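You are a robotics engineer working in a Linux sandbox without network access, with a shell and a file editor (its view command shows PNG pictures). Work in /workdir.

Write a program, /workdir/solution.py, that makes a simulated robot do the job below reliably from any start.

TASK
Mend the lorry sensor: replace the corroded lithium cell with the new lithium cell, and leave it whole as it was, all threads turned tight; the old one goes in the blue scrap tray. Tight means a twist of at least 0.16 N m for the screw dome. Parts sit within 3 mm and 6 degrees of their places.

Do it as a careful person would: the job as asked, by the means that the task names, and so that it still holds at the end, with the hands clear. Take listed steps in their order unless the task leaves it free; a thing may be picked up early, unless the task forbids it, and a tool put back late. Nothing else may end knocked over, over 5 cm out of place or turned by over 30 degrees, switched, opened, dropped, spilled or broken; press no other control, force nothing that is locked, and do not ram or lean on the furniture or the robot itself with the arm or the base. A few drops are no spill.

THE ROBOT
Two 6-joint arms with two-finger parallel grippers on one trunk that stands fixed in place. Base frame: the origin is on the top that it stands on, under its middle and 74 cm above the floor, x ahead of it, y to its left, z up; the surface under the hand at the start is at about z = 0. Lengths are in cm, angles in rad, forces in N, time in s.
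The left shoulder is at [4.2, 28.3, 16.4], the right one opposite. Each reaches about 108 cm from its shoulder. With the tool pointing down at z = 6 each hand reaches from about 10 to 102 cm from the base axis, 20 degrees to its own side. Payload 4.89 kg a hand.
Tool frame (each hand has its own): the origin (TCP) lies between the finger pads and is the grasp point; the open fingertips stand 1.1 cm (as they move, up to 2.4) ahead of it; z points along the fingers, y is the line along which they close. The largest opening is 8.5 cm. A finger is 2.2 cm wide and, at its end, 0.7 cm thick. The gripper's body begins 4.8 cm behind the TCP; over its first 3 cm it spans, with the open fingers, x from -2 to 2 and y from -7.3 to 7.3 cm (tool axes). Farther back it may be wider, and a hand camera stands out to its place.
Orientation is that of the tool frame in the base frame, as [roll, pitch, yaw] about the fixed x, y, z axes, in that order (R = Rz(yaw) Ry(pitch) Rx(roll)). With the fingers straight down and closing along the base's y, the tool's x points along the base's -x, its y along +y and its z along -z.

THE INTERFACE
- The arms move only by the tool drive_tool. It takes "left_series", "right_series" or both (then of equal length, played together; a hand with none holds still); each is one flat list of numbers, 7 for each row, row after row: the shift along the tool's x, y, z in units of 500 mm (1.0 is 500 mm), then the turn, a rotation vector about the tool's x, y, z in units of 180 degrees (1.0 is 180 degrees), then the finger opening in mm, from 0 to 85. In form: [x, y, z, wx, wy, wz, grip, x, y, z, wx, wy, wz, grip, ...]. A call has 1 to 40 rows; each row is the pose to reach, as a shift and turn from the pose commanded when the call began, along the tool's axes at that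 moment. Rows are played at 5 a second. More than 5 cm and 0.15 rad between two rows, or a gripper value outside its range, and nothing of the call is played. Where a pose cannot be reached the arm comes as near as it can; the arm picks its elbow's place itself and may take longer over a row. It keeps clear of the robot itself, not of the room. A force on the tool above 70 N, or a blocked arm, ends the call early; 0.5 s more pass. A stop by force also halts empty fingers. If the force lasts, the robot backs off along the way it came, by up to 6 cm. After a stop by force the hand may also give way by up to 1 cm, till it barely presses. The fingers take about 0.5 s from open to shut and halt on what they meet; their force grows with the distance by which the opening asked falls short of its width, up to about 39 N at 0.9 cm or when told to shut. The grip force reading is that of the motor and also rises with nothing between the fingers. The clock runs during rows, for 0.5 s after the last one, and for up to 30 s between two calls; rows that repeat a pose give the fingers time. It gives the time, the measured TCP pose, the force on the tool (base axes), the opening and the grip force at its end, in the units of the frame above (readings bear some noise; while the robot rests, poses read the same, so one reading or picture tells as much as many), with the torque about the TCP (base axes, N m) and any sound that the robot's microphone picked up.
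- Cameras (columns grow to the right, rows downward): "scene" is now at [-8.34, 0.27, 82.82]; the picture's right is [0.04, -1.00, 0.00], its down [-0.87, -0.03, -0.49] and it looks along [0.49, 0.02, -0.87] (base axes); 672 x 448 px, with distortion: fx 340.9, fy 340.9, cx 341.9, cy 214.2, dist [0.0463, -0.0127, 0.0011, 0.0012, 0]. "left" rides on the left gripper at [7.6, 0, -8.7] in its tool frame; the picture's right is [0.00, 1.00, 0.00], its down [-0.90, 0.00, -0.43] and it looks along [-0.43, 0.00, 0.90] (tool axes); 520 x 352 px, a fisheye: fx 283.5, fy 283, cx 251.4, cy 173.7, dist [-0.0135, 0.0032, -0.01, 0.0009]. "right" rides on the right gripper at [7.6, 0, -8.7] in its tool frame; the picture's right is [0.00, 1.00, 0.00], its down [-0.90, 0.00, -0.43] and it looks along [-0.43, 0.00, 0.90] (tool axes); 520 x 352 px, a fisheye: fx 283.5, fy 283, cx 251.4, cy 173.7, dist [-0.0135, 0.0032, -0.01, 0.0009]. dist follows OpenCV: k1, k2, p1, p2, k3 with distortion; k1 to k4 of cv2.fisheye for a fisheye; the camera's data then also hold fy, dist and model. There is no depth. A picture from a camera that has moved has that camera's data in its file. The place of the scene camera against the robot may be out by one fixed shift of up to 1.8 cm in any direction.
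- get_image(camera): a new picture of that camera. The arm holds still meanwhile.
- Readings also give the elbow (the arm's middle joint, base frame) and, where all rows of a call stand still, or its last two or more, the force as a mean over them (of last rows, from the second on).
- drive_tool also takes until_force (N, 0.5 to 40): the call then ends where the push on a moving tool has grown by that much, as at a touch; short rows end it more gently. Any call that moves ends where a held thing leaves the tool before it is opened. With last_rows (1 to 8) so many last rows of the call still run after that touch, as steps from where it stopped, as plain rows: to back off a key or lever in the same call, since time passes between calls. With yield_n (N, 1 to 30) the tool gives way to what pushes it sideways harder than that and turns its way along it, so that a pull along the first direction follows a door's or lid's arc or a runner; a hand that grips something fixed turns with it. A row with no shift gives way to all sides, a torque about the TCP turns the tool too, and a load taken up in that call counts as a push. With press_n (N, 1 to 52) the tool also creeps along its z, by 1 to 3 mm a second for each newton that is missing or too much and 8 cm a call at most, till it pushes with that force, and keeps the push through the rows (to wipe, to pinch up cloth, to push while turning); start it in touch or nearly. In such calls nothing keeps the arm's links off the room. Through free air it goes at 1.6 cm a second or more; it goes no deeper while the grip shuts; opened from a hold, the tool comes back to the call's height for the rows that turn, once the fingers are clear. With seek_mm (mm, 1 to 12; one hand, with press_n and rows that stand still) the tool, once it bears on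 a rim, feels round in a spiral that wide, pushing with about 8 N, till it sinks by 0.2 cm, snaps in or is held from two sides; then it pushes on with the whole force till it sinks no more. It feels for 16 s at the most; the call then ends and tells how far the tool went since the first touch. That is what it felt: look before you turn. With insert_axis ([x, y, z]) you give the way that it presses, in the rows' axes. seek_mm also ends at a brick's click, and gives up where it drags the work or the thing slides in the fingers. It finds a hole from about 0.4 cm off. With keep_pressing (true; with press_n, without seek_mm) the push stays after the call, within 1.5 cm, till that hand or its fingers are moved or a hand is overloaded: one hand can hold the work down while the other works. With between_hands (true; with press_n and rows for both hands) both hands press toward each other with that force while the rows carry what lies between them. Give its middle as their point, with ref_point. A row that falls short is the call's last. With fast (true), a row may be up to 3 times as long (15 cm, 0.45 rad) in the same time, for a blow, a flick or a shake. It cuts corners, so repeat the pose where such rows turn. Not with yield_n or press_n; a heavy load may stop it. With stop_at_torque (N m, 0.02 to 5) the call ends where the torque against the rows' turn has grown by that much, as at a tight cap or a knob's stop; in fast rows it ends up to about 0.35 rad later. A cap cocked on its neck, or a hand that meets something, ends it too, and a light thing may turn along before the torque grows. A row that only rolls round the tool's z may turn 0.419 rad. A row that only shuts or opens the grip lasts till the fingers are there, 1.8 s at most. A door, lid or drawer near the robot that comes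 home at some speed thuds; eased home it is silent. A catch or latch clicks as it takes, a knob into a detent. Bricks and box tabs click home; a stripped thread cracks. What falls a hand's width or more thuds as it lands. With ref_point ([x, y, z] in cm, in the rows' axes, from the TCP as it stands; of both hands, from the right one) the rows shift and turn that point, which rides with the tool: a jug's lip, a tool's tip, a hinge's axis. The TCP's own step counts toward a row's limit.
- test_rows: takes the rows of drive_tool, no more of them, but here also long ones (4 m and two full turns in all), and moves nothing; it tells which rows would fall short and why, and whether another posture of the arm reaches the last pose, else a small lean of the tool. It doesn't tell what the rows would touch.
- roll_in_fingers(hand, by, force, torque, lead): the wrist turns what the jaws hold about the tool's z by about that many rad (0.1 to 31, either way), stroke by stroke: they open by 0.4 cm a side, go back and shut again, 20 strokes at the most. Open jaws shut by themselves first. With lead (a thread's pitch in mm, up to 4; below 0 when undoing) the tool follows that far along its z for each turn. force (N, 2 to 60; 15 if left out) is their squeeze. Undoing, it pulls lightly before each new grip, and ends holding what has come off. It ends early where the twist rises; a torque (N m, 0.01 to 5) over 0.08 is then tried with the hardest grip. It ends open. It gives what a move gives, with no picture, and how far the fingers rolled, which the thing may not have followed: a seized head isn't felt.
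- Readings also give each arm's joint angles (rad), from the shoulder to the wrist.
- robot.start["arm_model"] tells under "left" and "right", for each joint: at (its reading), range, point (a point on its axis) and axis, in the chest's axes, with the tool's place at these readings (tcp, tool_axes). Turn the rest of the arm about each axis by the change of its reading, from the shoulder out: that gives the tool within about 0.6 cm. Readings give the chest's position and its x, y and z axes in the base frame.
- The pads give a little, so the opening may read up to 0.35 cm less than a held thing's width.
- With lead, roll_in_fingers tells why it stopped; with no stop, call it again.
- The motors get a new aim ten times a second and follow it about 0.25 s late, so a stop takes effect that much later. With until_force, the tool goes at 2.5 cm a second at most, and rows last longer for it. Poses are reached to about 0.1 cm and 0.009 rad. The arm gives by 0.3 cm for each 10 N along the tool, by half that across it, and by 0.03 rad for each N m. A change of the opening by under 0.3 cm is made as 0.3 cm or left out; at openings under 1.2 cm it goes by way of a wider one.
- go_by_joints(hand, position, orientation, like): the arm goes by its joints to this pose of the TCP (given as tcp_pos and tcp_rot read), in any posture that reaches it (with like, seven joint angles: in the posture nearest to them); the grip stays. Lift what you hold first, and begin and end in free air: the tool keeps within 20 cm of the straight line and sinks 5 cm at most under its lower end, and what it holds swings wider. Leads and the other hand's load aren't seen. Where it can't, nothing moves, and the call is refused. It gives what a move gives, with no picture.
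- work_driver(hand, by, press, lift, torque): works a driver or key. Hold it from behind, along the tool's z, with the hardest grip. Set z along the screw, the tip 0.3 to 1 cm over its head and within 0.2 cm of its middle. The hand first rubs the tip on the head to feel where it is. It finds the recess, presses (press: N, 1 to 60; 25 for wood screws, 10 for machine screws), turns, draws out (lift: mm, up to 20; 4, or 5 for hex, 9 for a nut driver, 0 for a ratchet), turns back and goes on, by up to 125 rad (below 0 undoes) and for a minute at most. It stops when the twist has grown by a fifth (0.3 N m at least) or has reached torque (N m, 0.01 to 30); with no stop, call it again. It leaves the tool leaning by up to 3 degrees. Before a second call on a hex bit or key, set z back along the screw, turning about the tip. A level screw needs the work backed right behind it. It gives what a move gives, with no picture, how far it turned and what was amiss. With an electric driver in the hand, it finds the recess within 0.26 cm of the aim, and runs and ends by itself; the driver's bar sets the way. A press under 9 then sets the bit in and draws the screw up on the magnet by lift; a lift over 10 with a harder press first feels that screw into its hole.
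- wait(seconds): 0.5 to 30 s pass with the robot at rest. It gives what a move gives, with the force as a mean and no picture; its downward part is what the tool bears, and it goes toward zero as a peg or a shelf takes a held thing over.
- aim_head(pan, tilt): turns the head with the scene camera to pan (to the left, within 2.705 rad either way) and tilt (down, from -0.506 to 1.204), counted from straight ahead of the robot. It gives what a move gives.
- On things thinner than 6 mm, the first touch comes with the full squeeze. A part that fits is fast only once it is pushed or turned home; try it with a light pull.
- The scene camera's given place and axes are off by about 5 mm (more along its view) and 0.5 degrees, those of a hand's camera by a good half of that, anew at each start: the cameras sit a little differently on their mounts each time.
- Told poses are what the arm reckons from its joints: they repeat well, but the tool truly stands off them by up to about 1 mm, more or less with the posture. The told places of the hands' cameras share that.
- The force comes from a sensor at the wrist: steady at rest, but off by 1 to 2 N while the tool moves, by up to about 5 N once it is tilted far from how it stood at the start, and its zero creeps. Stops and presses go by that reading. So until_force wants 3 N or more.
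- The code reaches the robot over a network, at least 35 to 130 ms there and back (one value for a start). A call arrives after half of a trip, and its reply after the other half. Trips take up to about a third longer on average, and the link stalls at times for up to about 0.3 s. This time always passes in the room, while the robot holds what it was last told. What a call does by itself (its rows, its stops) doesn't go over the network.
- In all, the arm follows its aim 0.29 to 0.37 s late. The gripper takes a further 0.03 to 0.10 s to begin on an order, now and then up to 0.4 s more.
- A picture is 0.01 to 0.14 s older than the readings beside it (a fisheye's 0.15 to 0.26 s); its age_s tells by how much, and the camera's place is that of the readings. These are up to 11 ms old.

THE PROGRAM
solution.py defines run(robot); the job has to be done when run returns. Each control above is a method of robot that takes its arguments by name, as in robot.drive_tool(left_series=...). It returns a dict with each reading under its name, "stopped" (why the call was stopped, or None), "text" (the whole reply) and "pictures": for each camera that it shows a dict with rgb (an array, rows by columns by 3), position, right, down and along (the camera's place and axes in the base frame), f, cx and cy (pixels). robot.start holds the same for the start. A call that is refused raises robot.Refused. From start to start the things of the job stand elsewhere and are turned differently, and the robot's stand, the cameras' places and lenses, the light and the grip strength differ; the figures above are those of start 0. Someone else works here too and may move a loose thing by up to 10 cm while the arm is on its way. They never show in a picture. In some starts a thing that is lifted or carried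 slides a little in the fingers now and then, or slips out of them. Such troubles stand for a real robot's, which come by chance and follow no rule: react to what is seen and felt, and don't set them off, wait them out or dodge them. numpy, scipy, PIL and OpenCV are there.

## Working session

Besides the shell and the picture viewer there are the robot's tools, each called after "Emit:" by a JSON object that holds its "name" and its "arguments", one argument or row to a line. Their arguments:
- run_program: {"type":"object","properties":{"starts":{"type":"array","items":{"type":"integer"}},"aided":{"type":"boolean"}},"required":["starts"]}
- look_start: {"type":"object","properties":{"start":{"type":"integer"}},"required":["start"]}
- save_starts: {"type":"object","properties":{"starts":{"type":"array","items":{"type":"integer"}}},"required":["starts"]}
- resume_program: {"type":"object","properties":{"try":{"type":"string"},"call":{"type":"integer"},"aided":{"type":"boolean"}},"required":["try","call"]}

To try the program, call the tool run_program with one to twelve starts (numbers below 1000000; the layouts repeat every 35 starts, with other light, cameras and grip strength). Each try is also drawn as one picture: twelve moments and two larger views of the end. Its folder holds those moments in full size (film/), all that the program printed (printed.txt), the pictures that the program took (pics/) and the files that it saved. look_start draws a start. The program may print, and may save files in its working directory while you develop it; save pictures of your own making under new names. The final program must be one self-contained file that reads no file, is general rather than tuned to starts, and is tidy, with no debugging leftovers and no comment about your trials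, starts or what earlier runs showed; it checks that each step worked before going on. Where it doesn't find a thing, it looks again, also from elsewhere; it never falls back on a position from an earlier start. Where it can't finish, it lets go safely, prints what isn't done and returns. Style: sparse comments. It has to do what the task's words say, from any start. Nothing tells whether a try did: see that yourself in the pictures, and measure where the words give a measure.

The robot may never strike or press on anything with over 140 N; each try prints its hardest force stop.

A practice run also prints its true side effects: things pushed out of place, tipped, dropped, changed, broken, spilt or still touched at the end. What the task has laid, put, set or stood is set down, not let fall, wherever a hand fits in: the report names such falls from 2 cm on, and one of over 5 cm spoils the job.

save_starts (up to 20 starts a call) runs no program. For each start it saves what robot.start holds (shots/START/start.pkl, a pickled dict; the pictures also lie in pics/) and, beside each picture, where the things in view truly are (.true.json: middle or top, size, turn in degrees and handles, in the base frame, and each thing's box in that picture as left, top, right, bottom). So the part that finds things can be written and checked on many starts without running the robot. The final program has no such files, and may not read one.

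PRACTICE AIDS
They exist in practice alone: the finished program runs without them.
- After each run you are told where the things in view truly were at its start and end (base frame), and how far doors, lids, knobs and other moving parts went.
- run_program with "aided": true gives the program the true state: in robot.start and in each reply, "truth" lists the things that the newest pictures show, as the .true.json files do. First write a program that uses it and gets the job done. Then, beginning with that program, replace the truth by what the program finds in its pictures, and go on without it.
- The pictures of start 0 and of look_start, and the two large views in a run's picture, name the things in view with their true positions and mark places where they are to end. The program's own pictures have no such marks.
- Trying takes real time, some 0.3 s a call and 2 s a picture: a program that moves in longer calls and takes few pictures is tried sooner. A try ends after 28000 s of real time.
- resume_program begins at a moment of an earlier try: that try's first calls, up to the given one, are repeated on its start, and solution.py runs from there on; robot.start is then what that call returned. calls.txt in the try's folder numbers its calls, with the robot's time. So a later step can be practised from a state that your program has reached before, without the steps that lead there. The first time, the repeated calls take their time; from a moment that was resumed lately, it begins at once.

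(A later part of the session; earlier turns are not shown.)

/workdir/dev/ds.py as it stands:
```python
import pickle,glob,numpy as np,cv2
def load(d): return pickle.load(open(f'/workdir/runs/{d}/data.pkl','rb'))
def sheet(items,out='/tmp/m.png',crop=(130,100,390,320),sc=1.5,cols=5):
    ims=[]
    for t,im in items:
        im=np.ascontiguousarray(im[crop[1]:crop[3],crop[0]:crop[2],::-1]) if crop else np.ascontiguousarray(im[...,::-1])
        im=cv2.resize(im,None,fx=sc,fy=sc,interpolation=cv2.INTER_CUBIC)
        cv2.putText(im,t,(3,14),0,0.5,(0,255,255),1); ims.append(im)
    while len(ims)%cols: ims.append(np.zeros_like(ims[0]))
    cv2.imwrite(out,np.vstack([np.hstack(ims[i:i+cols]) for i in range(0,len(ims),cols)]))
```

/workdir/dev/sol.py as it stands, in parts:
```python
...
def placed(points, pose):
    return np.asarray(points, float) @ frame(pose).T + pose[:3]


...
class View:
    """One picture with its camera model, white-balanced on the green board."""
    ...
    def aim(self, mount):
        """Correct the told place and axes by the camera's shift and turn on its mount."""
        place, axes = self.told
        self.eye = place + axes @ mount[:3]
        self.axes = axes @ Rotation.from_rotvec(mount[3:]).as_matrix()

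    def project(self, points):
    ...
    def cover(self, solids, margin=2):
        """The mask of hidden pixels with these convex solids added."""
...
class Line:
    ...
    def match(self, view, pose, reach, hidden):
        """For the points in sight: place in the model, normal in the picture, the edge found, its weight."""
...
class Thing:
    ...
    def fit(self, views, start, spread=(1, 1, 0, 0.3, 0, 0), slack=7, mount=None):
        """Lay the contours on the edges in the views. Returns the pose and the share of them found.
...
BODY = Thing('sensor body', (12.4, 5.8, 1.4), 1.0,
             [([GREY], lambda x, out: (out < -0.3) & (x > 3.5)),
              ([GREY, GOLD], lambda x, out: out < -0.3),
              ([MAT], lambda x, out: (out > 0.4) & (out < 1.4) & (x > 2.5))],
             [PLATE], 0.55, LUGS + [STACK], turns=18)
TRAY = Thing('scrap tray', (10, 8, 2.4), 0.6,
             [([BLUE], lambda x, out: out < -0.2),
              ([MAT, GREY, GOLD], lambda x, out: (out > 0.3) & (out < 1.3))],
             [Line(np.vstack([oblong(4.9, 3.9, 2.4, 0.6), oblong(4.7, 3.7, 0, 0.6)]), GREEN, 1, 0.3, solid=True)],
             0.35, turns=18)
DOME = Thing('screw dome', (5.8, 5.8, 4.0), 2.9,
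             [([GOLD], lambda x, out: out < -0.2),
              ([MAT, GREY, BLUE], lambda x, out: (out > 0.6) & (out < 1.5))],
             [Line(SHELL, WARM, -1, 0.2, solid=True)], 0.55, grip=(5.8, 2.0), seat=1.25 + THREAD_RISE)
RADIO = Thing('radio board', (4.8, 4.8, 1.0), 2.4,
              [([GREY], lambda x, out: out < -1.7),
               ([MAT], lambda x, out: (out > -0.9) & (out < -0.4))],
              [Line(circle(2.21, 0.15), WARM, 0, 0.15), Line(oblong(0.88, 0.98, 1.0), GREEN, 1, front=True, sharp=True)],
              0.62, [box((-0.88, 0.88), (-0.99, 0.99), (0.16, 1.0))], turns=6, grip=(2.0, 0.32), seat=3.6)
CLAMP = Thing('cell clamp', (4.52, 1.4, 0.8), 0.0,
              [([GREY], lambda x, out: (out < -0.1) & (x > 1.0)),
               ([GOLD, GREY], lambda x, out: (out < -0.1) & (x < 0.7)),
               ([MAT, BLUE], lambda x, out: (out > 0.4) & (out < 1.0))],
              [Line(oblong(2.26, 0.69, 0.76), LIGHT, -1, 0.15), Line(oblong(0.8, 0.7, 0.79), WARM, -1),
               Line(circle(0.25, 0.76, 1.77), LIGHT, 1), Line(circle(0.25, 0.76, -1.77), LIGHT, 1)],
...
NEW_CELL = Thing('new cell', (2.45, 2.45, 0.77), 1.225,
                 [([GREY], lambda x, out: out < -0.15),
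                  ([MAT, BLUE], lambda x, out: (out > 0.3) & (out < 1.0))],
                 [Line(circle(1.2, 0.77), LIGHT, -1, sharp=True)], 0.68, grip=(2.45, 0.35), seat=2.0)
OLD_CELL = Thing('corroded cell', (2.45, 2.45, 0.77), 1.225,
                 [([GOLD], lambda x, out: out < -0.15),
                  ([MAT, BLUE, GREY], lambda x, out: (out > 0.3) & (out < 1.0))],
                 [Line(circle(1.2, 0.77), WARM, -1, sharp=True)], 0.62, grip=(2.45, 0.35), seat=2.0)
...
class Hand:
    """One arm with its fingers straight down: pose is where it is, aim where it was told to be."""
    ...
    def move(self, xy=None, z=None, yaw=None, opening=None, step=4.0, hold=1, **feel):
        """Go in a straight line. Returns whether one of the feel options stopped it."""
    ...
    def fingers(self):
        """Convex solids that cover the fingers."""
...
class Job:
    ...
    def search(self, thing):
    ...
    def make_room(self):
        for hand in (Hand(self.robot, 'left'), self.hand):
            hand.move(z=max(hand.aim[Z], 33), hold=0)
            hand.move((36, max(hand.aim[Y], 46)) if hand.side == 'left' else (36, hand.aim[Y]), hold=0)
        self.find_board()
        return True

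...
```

```bash
cd /workdir/runs && echo == 108; awk '$1>104 && $1<166' 017_start108/log.txt | cut -c1-150 | head -40; echo == 110;  grep -m1 -B14 -A12 "TROUBLE" 017_start110/log.txt | grep -v shares | cut -c1-150; echo == 111; grep "fit closed" 017_*/log.txt | sed 's/view[0-9]*,//g' | cut -c1-150
```

```text
== 108
 108.4     = spot view10 sensor body [30.42  3.13  1.1   1.32] 12 -> [30.43  3.1   1.1   1.31]
 108.4         shares 0.95 0.95
 108.4    = find sensor body -> view10
 108.4      fit screw dome [view10] [30.43  3.1   2.73  1.31] -> [30.39  3.03  2.73  1.31] 0.48
 115.2      fit screw dome [view11] [30.43  3.1   2.73  1.31] -> [30.42  3.1   2.73  1.31] 0.51
 121.5     = spot view12 screw dome [30.43  3.1   1.1   1.31] 12 -> None
 121.5         shares
 121.5     > search screw dome
 123.0      = spot view13 screw dome [30.43  3.1   1.1   1.31] 14 -> None
 123.0          shares
 124.9      = spot view14 screw dome [30.43  3.1   1.1   1.31] 14 -> None
 124.9          shares
 124.9      > survey [screw dome]
 127.8       = spot view15 screw dome [33.75 -1.25  1.1 ] 43 -> [30.52  3.36  1.1   1.31]
 127.8           shares 0.60 0.56 0.53 0.66
 130.7     = spot view16 screw dome [30.52  3.36  1.1   1.31] 12 -> None
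 130.7         shares
 130.7     > search screw dome
 132.2      = spot view17 screw dome [30.52  3.36  1.1   1.31] 14 -> None
 132.2          shares
 134.1      = spot view18 screw dome [30.52  3.36  1.1   1.31] 14 -> None
 134.1          shares
 134.1      > survey [screw dome]
 136.9       = spot view19 screw dome [33.75 -1.25  1.1 ] 43 -> [30.51  3.36  1.1   1.31]
 136.9           shares 0.68 0.54 0.57 0.75
 139.8     = spot view20 screw dome [30.51  3.36  1.1   1.31] 12 -> None
 139.8         shares
 139.8     > search screw dome
 141.3      = spot view21 screw dome [30.51  3.36  1.1   1.31] 14 -> None
 141.3          shares
 143.2      = spot view22 screw dome [30.51  3.36  1.1   1.31] 14 -> None
 143.2          shares
 143.2      > survey [screw dome]
 146.1       = spot view23 screw dome [33.75 -1.25  1.1 ] 43 -> [30.52  3.3   1.1   1.31]
 146.1           shares 0.73 0.50 0.51 0.78
 149.0     = spot view24 screw dome [30.52  3.3   1.1   1.31] 12 -> None
 149.0         shares
 149.0     > search screw dome
 150.5      = spot view25 screw dome [30.52  3.3   1.1   1.31] 14 -> None
 150.5          shares
== 110
 342.4        #224 {'until_force': 6} [41.3, -1.54, 5.03] y1.57 F [-0.2, -0.3, 0.4] M 0.02 op 7.19  
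 344.7     = weigh -> -0.60
 346.5        #227  [41.3, -1.55, 5.08] y1.57 F [-0.5, -0.8, 3.1] M 0.03 op 5.77  
 346.5    = grip screw dome [41.29 -1.52  1.1   0.81] 1.57 2.00 -> -0.60
 346.5      fit screw dome [view52] [41.3  -1.52  1.1   1.58] -> [41.29 -1.54  1.1   1.58] 0.86
 348.5       #229  [41.26, -1.48, 5.66] y1.58 F [0.2, -0.5, -0.7] M 0.01 op 5.77  
 350.3       #230  [41.25, -1.49, 10.25] y1.58 F [0.2, -0.3, -1.0] M 0.01 op 5.77  
 350.3   > insert
 352.5        #231  [36.46, 6.65, 10.22] y0.81 F [0.1, -0.2, -0.4] M 0.02 op 5.77  
 352.5     = spot view53 sensor body [36.49  6.74  1.1   0.81] 12 -> [36.5   6.72  1.1   0.81]
 352.5    = find sensor body -> view53
 352.5       fit screw dome [view54] [36.45  6.66  6.24  0.81] -> [36.6   6.8   6.24  0.81] 0.30
 352.5    = slid view54 -> inf
 352.5    !! TROUBLE the screw dome has slid in the fingers
 352.5  > recover
 354.3      #234  [36.46, 6.62, 10.21] y0.81 F [-0.1, -0.3, -0.5] M 0.02 op 5.77  
 354.3   > park
 356.3       #235  [41.27, -1.55, 10.27] y0.81 F [-0.3, 0.4, -0.5] M 0.03 op 5.77  
 356.3    > set_down [41.25 -1.5   1.1 ] 1.10
 357.6        #237  [41.26, -1.54, 10.26] y0.81 F [-0.2, 0.0, -0.8] M 0.03 op 5.77  
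 360.2        #238 {'until_force': 5} [41.29, -1.52, 6.02] y0.81 F [0.0, 0.2, 0.3] M 0.04 op 5.77  
 363.8        #239 {'until_force': 4} [41.3, -1.59, 4.57] y0.81 F [-0.3, -1.0, 2.9] M 0.04 op 5.77  
 363.8     > release
 366.8  > put_in screw dome
 366.8   > locate screw dome
 369.1     = spot view56 screw dome [41.32 -1.57  1.1   0.81] 12 -> [41.26 -1.6   1.1   0.81]
== 111
017_start100/log.txt:  34.0     fit closed sensor [view7] [27.73 -2.56  1.1   0.92] -> [27.87 -2.87  1.1   0.92] 0.82
017_start101/log.txt:  29.9     fit closed sensor [view7] [29.23 12.37  1.1   2.18] -> [29.21 12.43  1.1   2.19] 0.84
017_start102/log.txt:  31.2     fit closed sensor [view7] [33.56 14.29  1.1   2.56] -> [33.25 14.59  1.1   2.55] 0.88
017_start103/log.txt:  32.8     fit closed sensor [view7] [38.87  8.62  1.1   1.23] -> [38.97  8.85  1.1   1.23] 0.80
017_start104/log.txt:  31.6     fit closed sensor [view7] [40.05 -2.02  1.1   1.44] -> [40.24 -1.51  1.1   1.45] 0.79
017_start105/log.txt:  32.0     fit closed sensor [view7] [26.82 -1.23  1.1   1.31] -> [26.89 -1.38  1.1   1.31] 0.80
017_start106/log.txt:  30.8     fit closed sensor [view7] [38.75  7.89  1.1   0.89] -> [38.86  8.09  1.1   0.89] 0.80
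017_start107/log.txt:  31.7     fit closed sensor [view7] [36.77  8.02  1.1   2.32] -> [37.15  7.72  1.1   2.32] 0.87
017_start108/log.txt:  31.9     fit closed sensor [view7] [30.39  3.11  1.1   1.31] -> [30.46  3.11  1.1   1.31] 0.79
017_start109/log.txt:  31.2     fit closed sensor [view7] [37.62 13.19  1.1   1.35] -> [37.68 13.18  1.1   1.35] 0.80
017_start110/log.txt:  31.9     fit closed sensor [view7] [36.12  6.37  1.1   0.8 ] -> [36.63  6.71  1.1   0.8 ] 0.76
017_start111/log.txt:  31.6     fit closed sensor [view7] [50.48  5.67  1.1   1.58] -> [50.9   5.74  1.1   1.59] 0.14
017_start111/log.txt:  59.2     fit closed sensor [view15] [25.14  8.88  1.1   1.9 ] -> [25.61  8.93  1.1   1.9 ] 0.82
```

```bash
cd /workdir/dev && cat > u2.py <<'E'
from sol import *
import ds,sys
def mk(d):
    v=View(d['pic'],*d['told'],d['mount'])
    h=Hand.__new__(Hand); h.opening=d['op']; h.pose=np.r_[d['pose'][0],0,0,0]; h.axes=d['pose'][1]
    v.hidden=v.cover(h.fingers(),3); return v
def draw(v,thing,pose,im,reach=2):
    hidden=v.cover([placed(s,pose) for s in thing.blockers])
    for l in thing.lines:
        pts,n,found,w=l.match(v,pose,reach,v.hidden if l.front else hidden)
        uv=v.project(placed(pts,pose)) if len(pts) else []
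        for u,f,ww,nn in zip(uv,found,w,n):
            good=ww>0.3 and abs((u-f)@nn)<1.3
            im[int(round(np.clip(u[1],0,351))),int(round(np.clip(u[0],0,519)))]=(0,0,255) if good else (255,0,0) if ww<=0.3 else (255,0,255)
T={t.name.split()[-1] if t not in (OLD_CELL,) else 'old':t for t in (BODY,TRAY,DOME,RADIO,CLAMP,NEW_CELL,OLD_CELL)}
def P(*a): return np.r_[a,np.zeros(6-len(a))]
def show(specs,**k):
    items=[];cache={}
    for run,n,thing,pose in specs:
        if run not in cache: cache[run]=ds.load(run)
        d=cache[run][n]; v=mk(d); im=d['pic']['rgb'].copy(); sh=0
        if thing:
            p,sh=thing.fit([v],P(*pose)); draw(v,thing,p,im); print(run,n,p.round(2)[:4],round(sh,2))
        items.append((f'{run[-4:]} {n} {sh:.2f}',im))
    ds.sheet(items,**k)
if __name__=='__main__':
    show([('017_start108',10,DOME,(30.43,3.1,2.73)),('017_start108',11,DOME,(30.43,3.1,2.73)),('017_start110',54,DOME,(36.45,6.66,6.24)),('017_start110',52,DOME,(41.3,-1.52,1.1))],crop=(110,90,410,352),sc=2.2,cols=2)
E
python3 u2.py
```

```text
017_start108 10 [30.39  3.04  2.73  0.  ] 0.43
017_start108 11 [30.41  3.1   2.73  0.  ] 0.5
017_start110 54 [36.61  6.79  6.24  0.  ] 0.3
017_start110 52 [41.29 -1.54  1.1   0.  ] 0.89
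```

View /tmp/m.png

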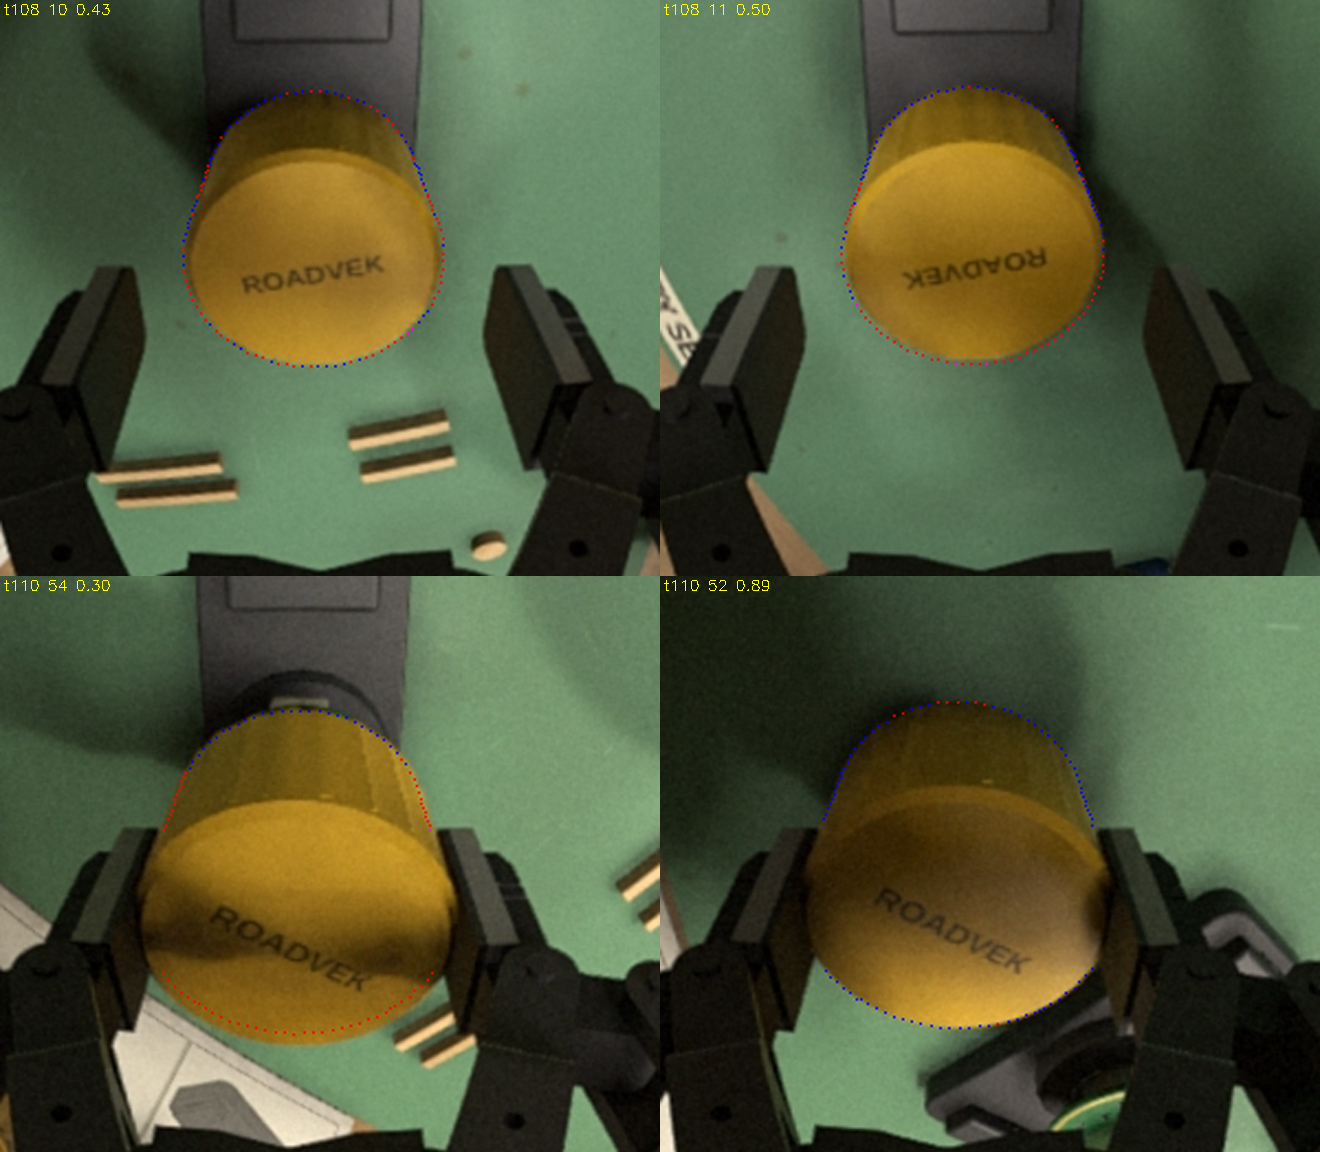

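```bash
cd /workdir/dev && cat sol.py > ../solution.py && cat >> ../solution.py <<'E'

def run(robot):
    job = Job(robot); job.make_room(); hand = job.hand
    left = Hand(robot,'left')
    def probe(tag):
        print(tag)
        for x in (18, 22, 26, 30, 34, 38, 42, 46):
            out = []
            for yaw in (-2.0, 0.0, 1.57, 3.0):
                hand.move((x, -5), 12, yaw, 8.5)
                rows = []
                ys = np.arange(0, 50, 2)
                for y in ys:
                    d = (np.array([x, y, 6.0]) - hand.aim[:3]) @ hand.aim_axes / 50
                    rows += [*d, 0, 0, 0, 85]
                r = robot.test_rows(right_series=[float(v) for v in rows])
                out.append(r['text'][:230].replace('\n', ' '))
                if x not in (22, 30, 42): break
            print(x, *out, sep='\n   ')
    probe('left at 36,46')
E
```

```text
(no output)
```

Emit:
{"name": "run_program", "arguments": {
  "starts": [109],
  "aided": true
}}

```text
start 109: the program ran to its end; ended at 77 s after 41 calls; force stops 0; side effects: none; picture: runs/018_start109/film.png
truly, at the start (base frame, cm): lorry sensor body middle [37.7, 13.2, 3.2], turned -103.0 degrees; new lithium cell middle [39.0, -6.0, 2.3], turned -90.0 degrees; screw dome middle [37.7, 13.2, 4.4], turned -103.0 degrees; blue scrap tray top [29.2, -1.2, 1.5], turned 151.0 degrees; lorry sensor leaflet middle [60.0, 8.5, 13.3], turned -90.0 degrees; scrap tray middle [29.2, -1.2, 2.3], turned 151.0 degrees; green parts board middle [33.0, 9.0, 1.0], turned -90.0 degrees
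truly, at the end (base frame, cm): lorry sensor body middle [37.7, 13.2, 3.2], turned -103.0 degrees; new lithium cell middle [39.0, -6.0, 2.3], turned -90.0 degrees; screw dome middle [37.7, 13.2, 4.4], turned -103.0 degrees; blue scrap tray top [29.2, -1.2, 1.5], turned 151.0 degrees; lorry sensor leaflet middle [60.0, 8.5, 13.3], turned -90.0 degrees; scrap tray middle [29.2, -1.2, 2.3], turned 151.0 degrees; green parts board middle [33.0, 9.0, 1.0], turned -90.0 degrees
er posture of the arm reaches the last pose)
26
   right hand would fall short: row 13, 14, 15, 16, 17, 18, 19, 20, 21, 22, 23, 24, 25 (row 13: the arm would meet the other arm; short by 2.0 cm and 0.0 rad; no clear posture reaches the last pose from here)
30
   right hand would fall short: row 18, 19, 20, 21, 22, 23, 24, 25 (row 18: joint 6 at its end (1 is at the shoulder); short by 2.1 cm and 0.017 rad; no clear posture reaches the last pose from here)
   right hand would fall short: row 14, 15, 16, 17, 18, 19, 20, 21, 22, 23, 24, 25 (row 14: the arm would meet the other arm; short by 1.5 cm and 0.0 rad; no clear posture reaches the last pose from here; it does with the tool turned
   right hand would fall short: row 25 (row 25: joint 3 at its end (1 is at the shoulder); short by 1.6 cm and 0.0 rad; no clear posture reaches the last pose from here; it does with the tool turned by [0.524, 0.0, 0.0] rad about the
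   right hand would fall short: row 25 (row 25: joint 3 at its end (1 is at the shoulder); short by 1.6 cm and 0.0 rad; no clear posture reaches the last pose from here; it does with the tool turned by [0.419, 0.314, 0.0] rad about t
34
   right hand would fall short: row 20, 21, 22, 23, 24, 25 (row 20: the arm would meet the other arm; short by 1.5 cm and 0.0 rad; no clear posture reaches the last pose from here)
38
   right hand would fall short: row 20, 21, 22, 23, 24, 25 (row 20: the arm would meet the other arm; short by 1.6 cm and 0.0 rad; no clear posture reaches the last pose from here)
42
   right hand would fall short: row 23, 24, 25 (row 23: the arm is stretched; short by 2.1 cm and 0.0 rad; no clear posture reaches the last pose from here; it does with the tool turned by [0.471, -0.227, 0.0] rad about the base axes
   right hand would fall short: row 23, 24, 25 (row 23: the arm is stretched; short by 2.1 cm and 0.0 rad; no clear posture reaches the last pose from here)
   right hand would fall short: row 23, 24, 25 (row 23: the arm is stretched; short by 2.1 cm and 0.0 rad; no clear posture reaches the last pose from here)
   right hand would fall short: row 23, 24, 25 (row 23: the arm is stretched; short by 2.0 cm and 0.0 rad; no clear posture reaches the last pose from here; it does with the tool turned by [0.524, -0.07, 0.0] rad about the base axes)
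46
   right hand would fall short: row 22, 23, 24, 25 (row 22: joint 3 at its end (1 is at the shoulder); short by 1.6 cm and 0.0 rad; no clear posture reaches the last pose from here)
```

```bash
cd /workdir/runs && ls 018_start109/film | head -20; cd ../dev; python3 - <<'E'
import cv2,glob,numpy as np
fs=sorted(glob.glob('/workdir/shots/*/pics/*scene.png'))
print(len(fs))
ims=[cv2.resize(cv2.imread(f),None,fx=.5,fy=.5) for f in fs[::2][:16]]
cv2.imwrite('/tmp/m.png',np.vstack([np.hstack(ims[i:i+4]) for i in range(0,16,4)]))
E
```

```text
00_0s.png
01_6s.png
02_12s.png
03_19s.png
04_28s.png
05_33s.png
06_50s.png
07_55s.png
08_60s.png
09_67s.png
10_73s.png
11_77s.png
35
```

View /tmp/m.png

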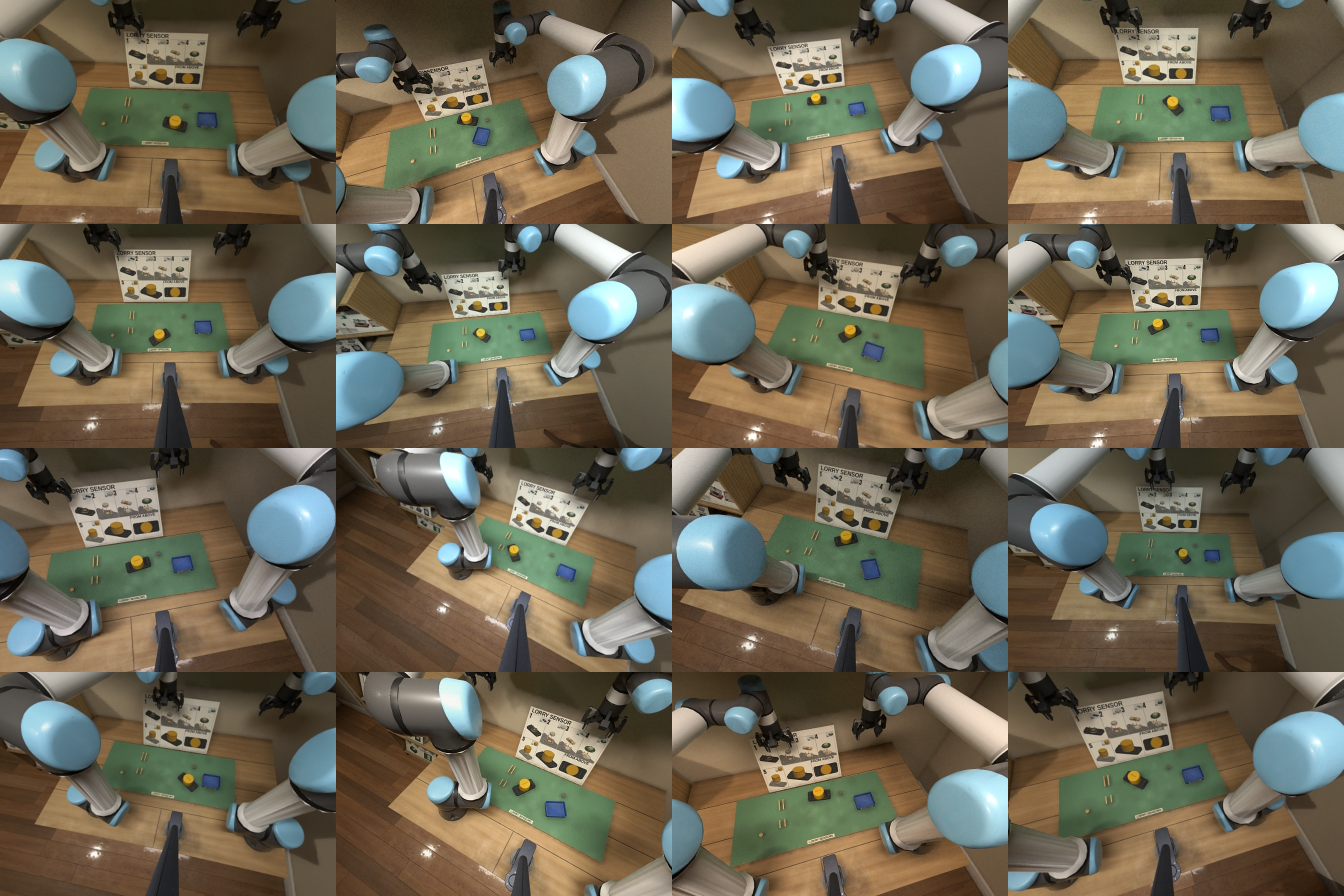

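View /workdir/runs/017_start109/film.png

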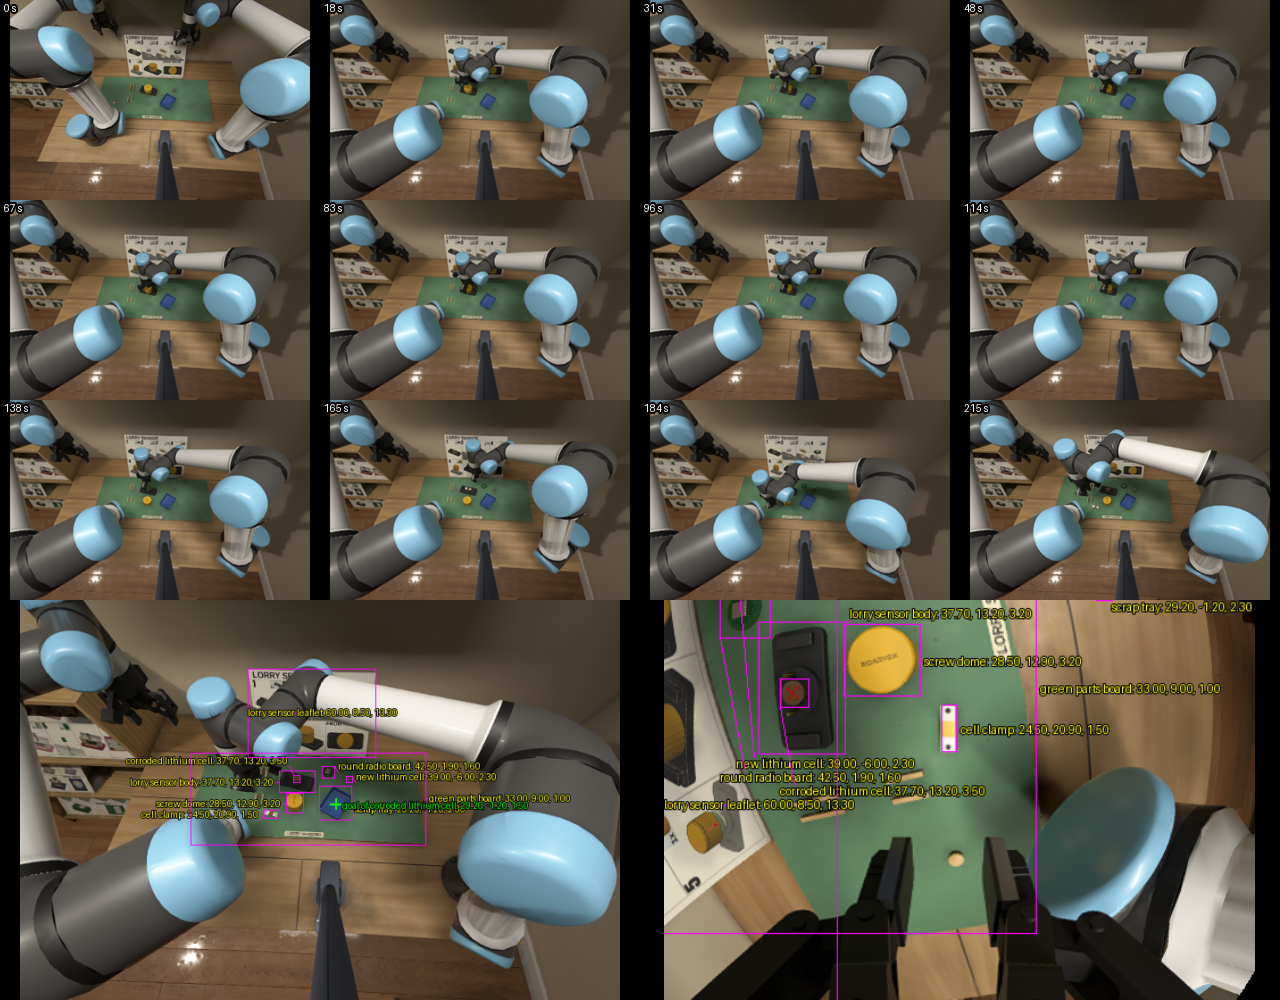

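```bash
cd /workdir/dev && python3 - <<'E'
import json,glob
out=[]
for s in range(35):
    f=glob.glob(f'/workdir/shots/{s}/pics/*scene.true.json')
    t=json.load(open(f[0])); t=t['things'] if isinstance(t,dict) else t
    b=[x for x in t if 'body' in x['name']][0]
    out.append(f"{s}:({b['middle'][0]:.0f},{b['middle'][1]:.0f})")
print(' '.join(out))
E
cat sol.py > ../solution.py && cat >> ../solution.py <<'E'

def run(robot):
    import re
    job = Job(robot); job.make_room(); hand = job.hand
    left = Hand(robot,'left')
    for L in ((36,46,33),(50,45,50),(45,30,70),(40,15,75),(30,40,80)):
        hand.move((30, -15), 12, 1.57, 8.5)
        try:
            left.move(z=L[2]); left.move(L[:2])
        except Trouble as e: print(e)
        r=robot.wait(seconds=.5)
        out=[]
        for x in (18, 22, 26, 30, 34, 42):
            hand.move((x, -5), 12, 1.57, 8.5)
            for z in (4,16):
                rows = []
                for y in np.arange(0, 50, 2):
                    d = (np.array([x, y, z]) - hand.aim[:3]) @ hand.aim_axes / 50
                    rows += [*d, 0, 0, 0, 85]
                t = robot.test_rows(right_series=[float(v) for v in rows])['text']
                m = re.search(r'\(row (\d+): ([^;]*)', t)
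                out.append(f'x{x}z{z}:' + (f'y{2*int(m[1])-2}{m[2][-9:].replace(" ","")}' if m else 'ok'))
        print(L, r['left_elbow'], r['left_joint angles'][0], *out)
E
```

```text
Traceback (most recent call last):
  File "<stdin>", line 7, in <module>
KeyError: 'middle'
```

Emit:
{"name": "run_program", "arguments": {
  "starts": [109],
  "aided": true
}}

```text
start 109: the program ran to its end; ended at 72 s after 110 calls; force stops 0; side effects: none; picture: runs/019_start109/film.png
truly, at the start (base frame, cm): lorry sensor body middle [37.7, 13.2, 3.2], turned -103.0 degrees; new lithium cell middle [39.0, -6.0, 2.3], turned -90.0 degrees; screw dome middle [37.7, 13.2, 4.4], turned -103.0 degrees; blue scrap tray top [29.2, -1.2, 1.5], turned 151.0 degrees; lorry sensor leaflet middle [60.0, 8.5, 13.3], turned -90.0 degrees; scrap tray middle [29.2, -1.2, 2.3], turned 151.0 degrees; green parts board middle [33.0, 9.0, 1.0], turned -90.0 degrees
truly, at the end (base frame, cm): lorry sensor body middle [37.7, 13.2, 3.2], turned -103.0 degrees; new lithium cell middle [39.0, -6.0, 2.3], turned -90.0 degrees; screw dome middle [37.7, 13.2, 4.4], turned -103.0 degrees; blue scrap tray top [29.2, -1.2, 1.5], turned 151.0 degrees; scrap tray middle [29.2, -1.2, 2.3], turned 151.0 degrees; green parts board middle [33.0, 9.0, 1.0], turned -90.0 degrees; lorry sensor leaflet middle [60.0, 8.5, 13.3], turned -90.0 degrees
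the arm fell short of its aim
(36, 46, 33) [-11.01, 29.79, 53.39] -0.588 x18z4:y18otherarm x18z16:y18otherarm x22z4:y22otherarm x22z16:y20otherarm x26z4:y26otherarm x26z16:y24otherarm x30z4:y48shoulder) x30z16:y46shoulder) x34z4:y46shoulder) x34z16:y36otherarm x42z4:y44shoulder) x42z16:y40otherarm
stopped in row 5 (left hand): the arm was blocked (hand on something outside); the commanded pose is now the measured one
(50, 45, 50) [-0.71, 38.2, 58.23] -0.426 x18z4:y18otherarm x18z16:y20otherarm x22z4:y22otherarm x22z16:y22otherarm x26z4:y28otherarm x26z16:y26otherarm x30z4:y48shoulder) x30z16:y46shoulder) x34z4:y46shoulder) x34z16:y44shoulder) x42z4:y44shoulder) x42z16:y42shoulder)
stopped in row 3 (left hand): the arm was blocked; the commanded pose is now the measured one
(45, 30, 70) [-0.19, 38.39, 58.3] -0.428 x18z4:y18otherarm x18z16:y20otherarm x22z4:y22otherarm x22z16:y22otherarm x26z4:y28otherarm x26z16:y26otherarm x30z4:y48shoulder) x30z16:y46shoulder) x34z4:y46shoulder) x34z16:y44shoulder) x42z4:y44shoulder) x42z16:y42shoulder)
stopped in row 2 (left hand): the arm was blocked; the commanded pose is now the measured one
(40, 15, 75) [0.09, 38.5, 58.29] -0.429 x18z4:y18otherarm x18z16:y20otherarm x22z4:y22otherarm x22z16:y22otherarm x26z4:y28otherarm x26z16:y26otherarm x30z4:y48shoulder) x30z16:y46shoulder) x34z4:y46shoulder) x34z16:y44shoulder) x42z4:y44shoulder) x42z16:y42shoulder)
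stopped in row 3 (left hand): the arm was blocked; the commanded pose is now the measured one
(30, 40, 80) [0.59, 38.7, 58.39] -0.433 x18z4:y18otherarm x18z16:y20otherarm x22z4:y22otherarm x22z16:y22otherarm x26z4:y28otherarm x26z16:y26otherarm x30z4:y48shoulder) x30z16:y46shoulder) x34z4:y46shoulder) x34z16:y44shoulder) x42z4:y44shoulder) x42z16:y42shoulder)
```

```bash
cd /workdir/dev && python3 - <<'E'
import json,glob,pickle,numpy as np
np.set_printoptions(precision=2,suppress=True,linewidth=200)
for s in range(35):
    d=pickle.load(open(f'/workdir/shots/{s}/start.pkl','rb'))
    f=glob.glob(f'/workdir/shots/{s}/pics/*scene.true.json')
    t=json.load(open(f[0])); t=t['things'] if isinstance(t,dict) else t
    b=[x for x in t if 'body' in x['name']][0]
    if s==0: print(b)
    k=[k for k in b if 'middle' in k][0]
    print(s,np.round(b[k][:2]),'L',np.round(d['left_tcp_pos']),np.round(d['left_joint angles'],1)[[0,1,3,4,5,6]],'R',np.round(d['right_tcp_pos']),np.round(d['right_joint angles'],1)[[0,1,3,4,5,6]])
E
grep -c . /workdir/runs/019_start109/calls.txt; ls /workdir/runs/019_start109/film
```

```text
{'name': 'lorry sensor body', 'centre': [26.9, -1.4, 3.2], 'size': [12.4, 5.8, 4.2], 'yaw': -105.0, 'tilt': 0, 'foot_top_z': [1.1, 5.3], 'box': [325, 232, 375, 266]}
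110
00_0s.png
01_6s.png
02_18s.png
03_24s.png
04_30s.png
05_35s.png
06_45s.png
07_51s.png
08_56s.png
09_62s.png
10_72s.png
11_72s.pngTraceback (most recent call last):
  File "<stdin>", line 9, in <module>
IndexError: list index out of range
```

View /workdir/runs/019_start109/film.png

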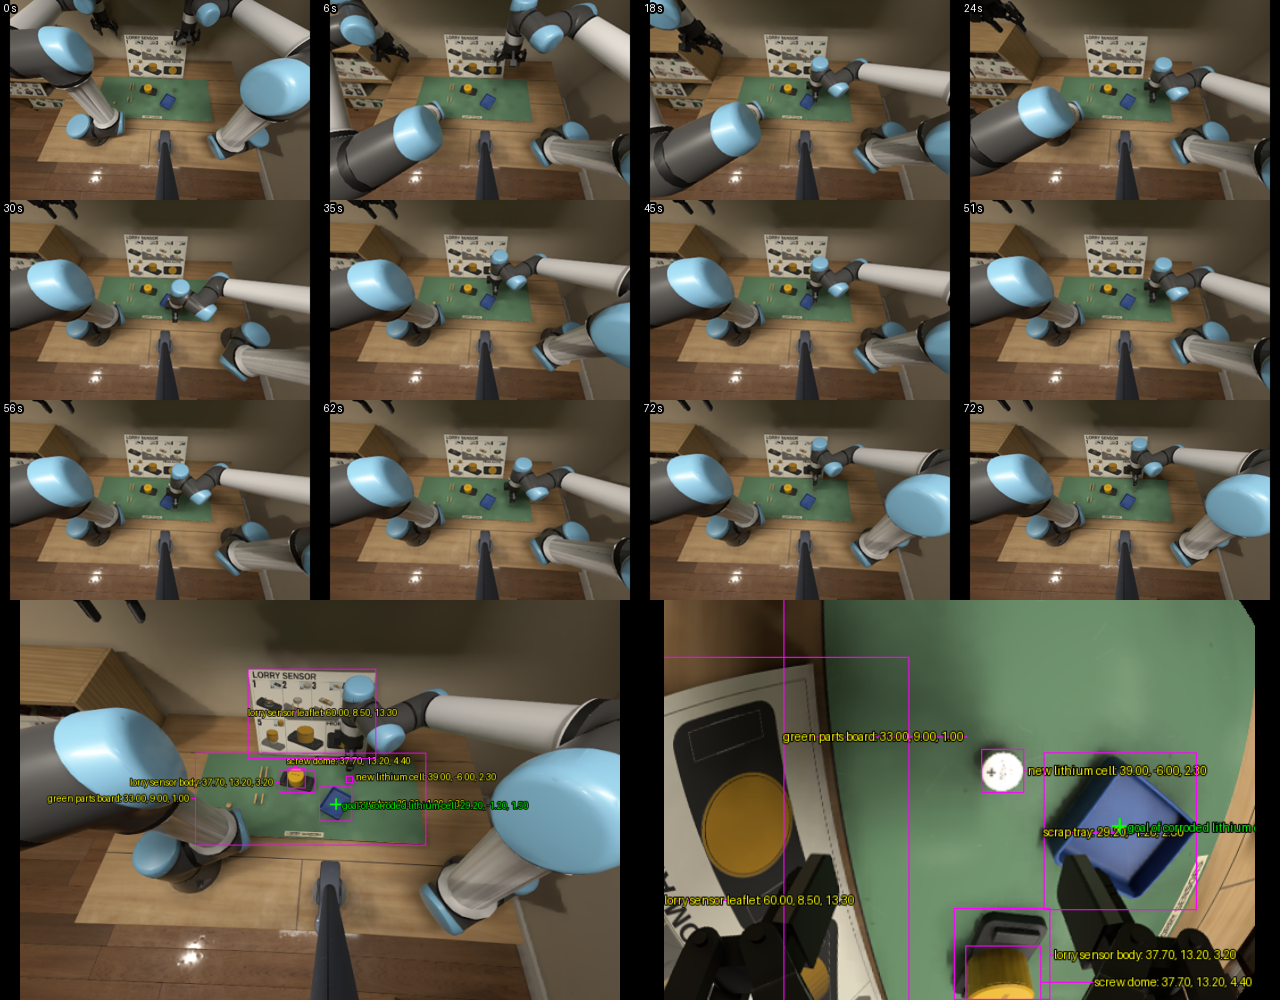

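```bash
cd /workdir/dev && python3 - <<'E'
import json,glob,pickle,numpy as np
np.set_printoptions(precision=2,suppress=True,linewidth=200)
for s in range(35):
    d=pickle.load(open(f'/workdir/shots/{s}/start.pkl','rb'))
    f=glob.glob(f'/workdir/shots/{s}/pics/*scene.true.json')
    t=json.load(open(f[0])); t=t['things'] if isinstance(t,dict) else t
    b=[x for x in t if 'body' in x['name']][0]
    g=lambda n:[np.round((x.get('centre') or x.get('top'))[:2]).astype(int) for x in t if n in x['name']][:1]
    print(s,*g('body'),int(b['yaw']),'tray',*g('tray'),'L',np.round(d['left_tcp_pos']).astype(int),'R',np.round(d['right_tcp_pos']).astype(int),round(d['left_joint angles'][0],1),round(d['right_joint angles'][0],1))
E
```

```text
0 [27 -1] -105 tray [ 30 -18] L [59 21 30] R [ 54 -31  35] 0.1 -0.1
1 [39  8] -129 tray [ 29 -15] L [50 26 28] R [ 52 -21  29] 0.1 0.2
2 [37  8] -47 tray [29 -6] L [50 25 26] R [ 53 -17  28] 0.1 0.2
3 [30  3] -105 tray [ 31 -27] L [64 26 26] R [ 61 -34  33] 0.0 -0.1
4 [38 13] -103 tray [29 -1] L [48 29 31] R [56 -7 36] -0.0 0.4
5 [37  7] -134 tray [ 31 -22] L [55 24 32] R [ 51 -23  35] 0.1 0.1
6 [26  9] -71 tray [ 30 -18] L [59 29 26] R [ 54 -16  35] -0.0 0.2
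7 [26  2] -91 tray [ 29 -15] L [57 18 35] R [ 58 -34  28] 0.2 -0.1
8 [40 11] -90 tray [ 29 -15] L [55 30 29] R [ 54 -16  36] -0.0 0.2
9 [40  8] -74 tray [ 29 -15] L [57 36 26] R [ 54 -14  36] -0.1 0.3
10 [42  5] -114 tray [29  0] L [52 22 26] R [ 58 -22  26] 0.1 0.1
11 [25  2] -49 tray [ 29 -14] L [59 21 32] R [ 61 -33  28] 0.1 -0.1
12 [40  8] -95 tray [ 30 -16] L [57 27 35] R [ 56 -23  29] 0.0 0.1
13 [27 10] -96 tray [29 -5] L [56 39 25] R [47 -9 36] -0.2 0.4
14 [35  3] -139 tray [ 30 -22] L [52 22 35] R [ 50 -26  35] 0.1 0.0
15 [37 -2] -84 tray [ 31 -22] L [60 17 31] R [ 52 -36  26] 0.2 -0.2
16 [24  6] -56 tray [ 30 -20] L [57 30 32] R [ 54 -27  33] -0.0 0.0
17 [27  2] -70 tray [ 30 -16] L [55 26 27] R [ 58 -24  30] 0.1 0.1
18 [33 11] -130 tray [ 29 -20] L [46 32 32] R [ 55 -11  31] -0.1 0.3
19 [25 -4] -112 tray [ 29 -22] L [56  8 27] R [ 48 -37  30] 0.4 -0.2
20 [27  1] -119 tray [ 30 -19] L [56 21 36] R [ 54 -25  30] 0.1 0.1
21 [38  9] -62 tray [ 31 -20] L [50 26 26] R [ 59 -23  31] 0.1 0.1
22 [22  8] -80 tray [ 30 -18] L [63 44 27] R [ 55 -13  29] -0.3 0.3
23 [34  8] -81 tray [ 30 -14] L [58 36 26] R [ 55 -12  35] -0.2 0.3
24 [32 15] -65 tray [ 29 -16] L [56 50 34] R [56 -7 30] -0.4 0.4
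25 [30 17] -137 tray [ 31 -17] L [56 51 26] R [56 -6 35] -0.5 0.4
26 [37 21] -127 tray [ 31 -12] L [60 54 26] R [56 -7 33] -0.5 0.4
27 [42 14] -60 tray [29 -2] L [46 38 28] R [56 -6 29] -0.3 0.4
28 [30 20] -53 tray [ 31 -12] L [48 55 36] R [47  0 34] -0.6 0.6
29 [30 -1] -143 tray [ 30 -20] L [55 12 34] R [ 50 -25  35] 0.3 0.1
30 [28 -3] -127 tray [ 30 -16] L [54 13 28] R [ 58 -36  28] 0.3 -0.1
31 [29 12] -55 tray [ 31 -17] L [52 33 31] R [ 55 -13  35] -0.1 0.3
32 [33 15] -34 tray [29 -5] L [57 52 35] R [56 -4 32] -0.5 0.4
33 [39  9] -110 tray [ 30 -12] L [55 36 27] R [ 52 -20  36] -0.1 0.2
34 [40 -2] -98 tray [ 30 -24] L [55 11 27] R [ 48 -29  31] 0.3 -0.0
```

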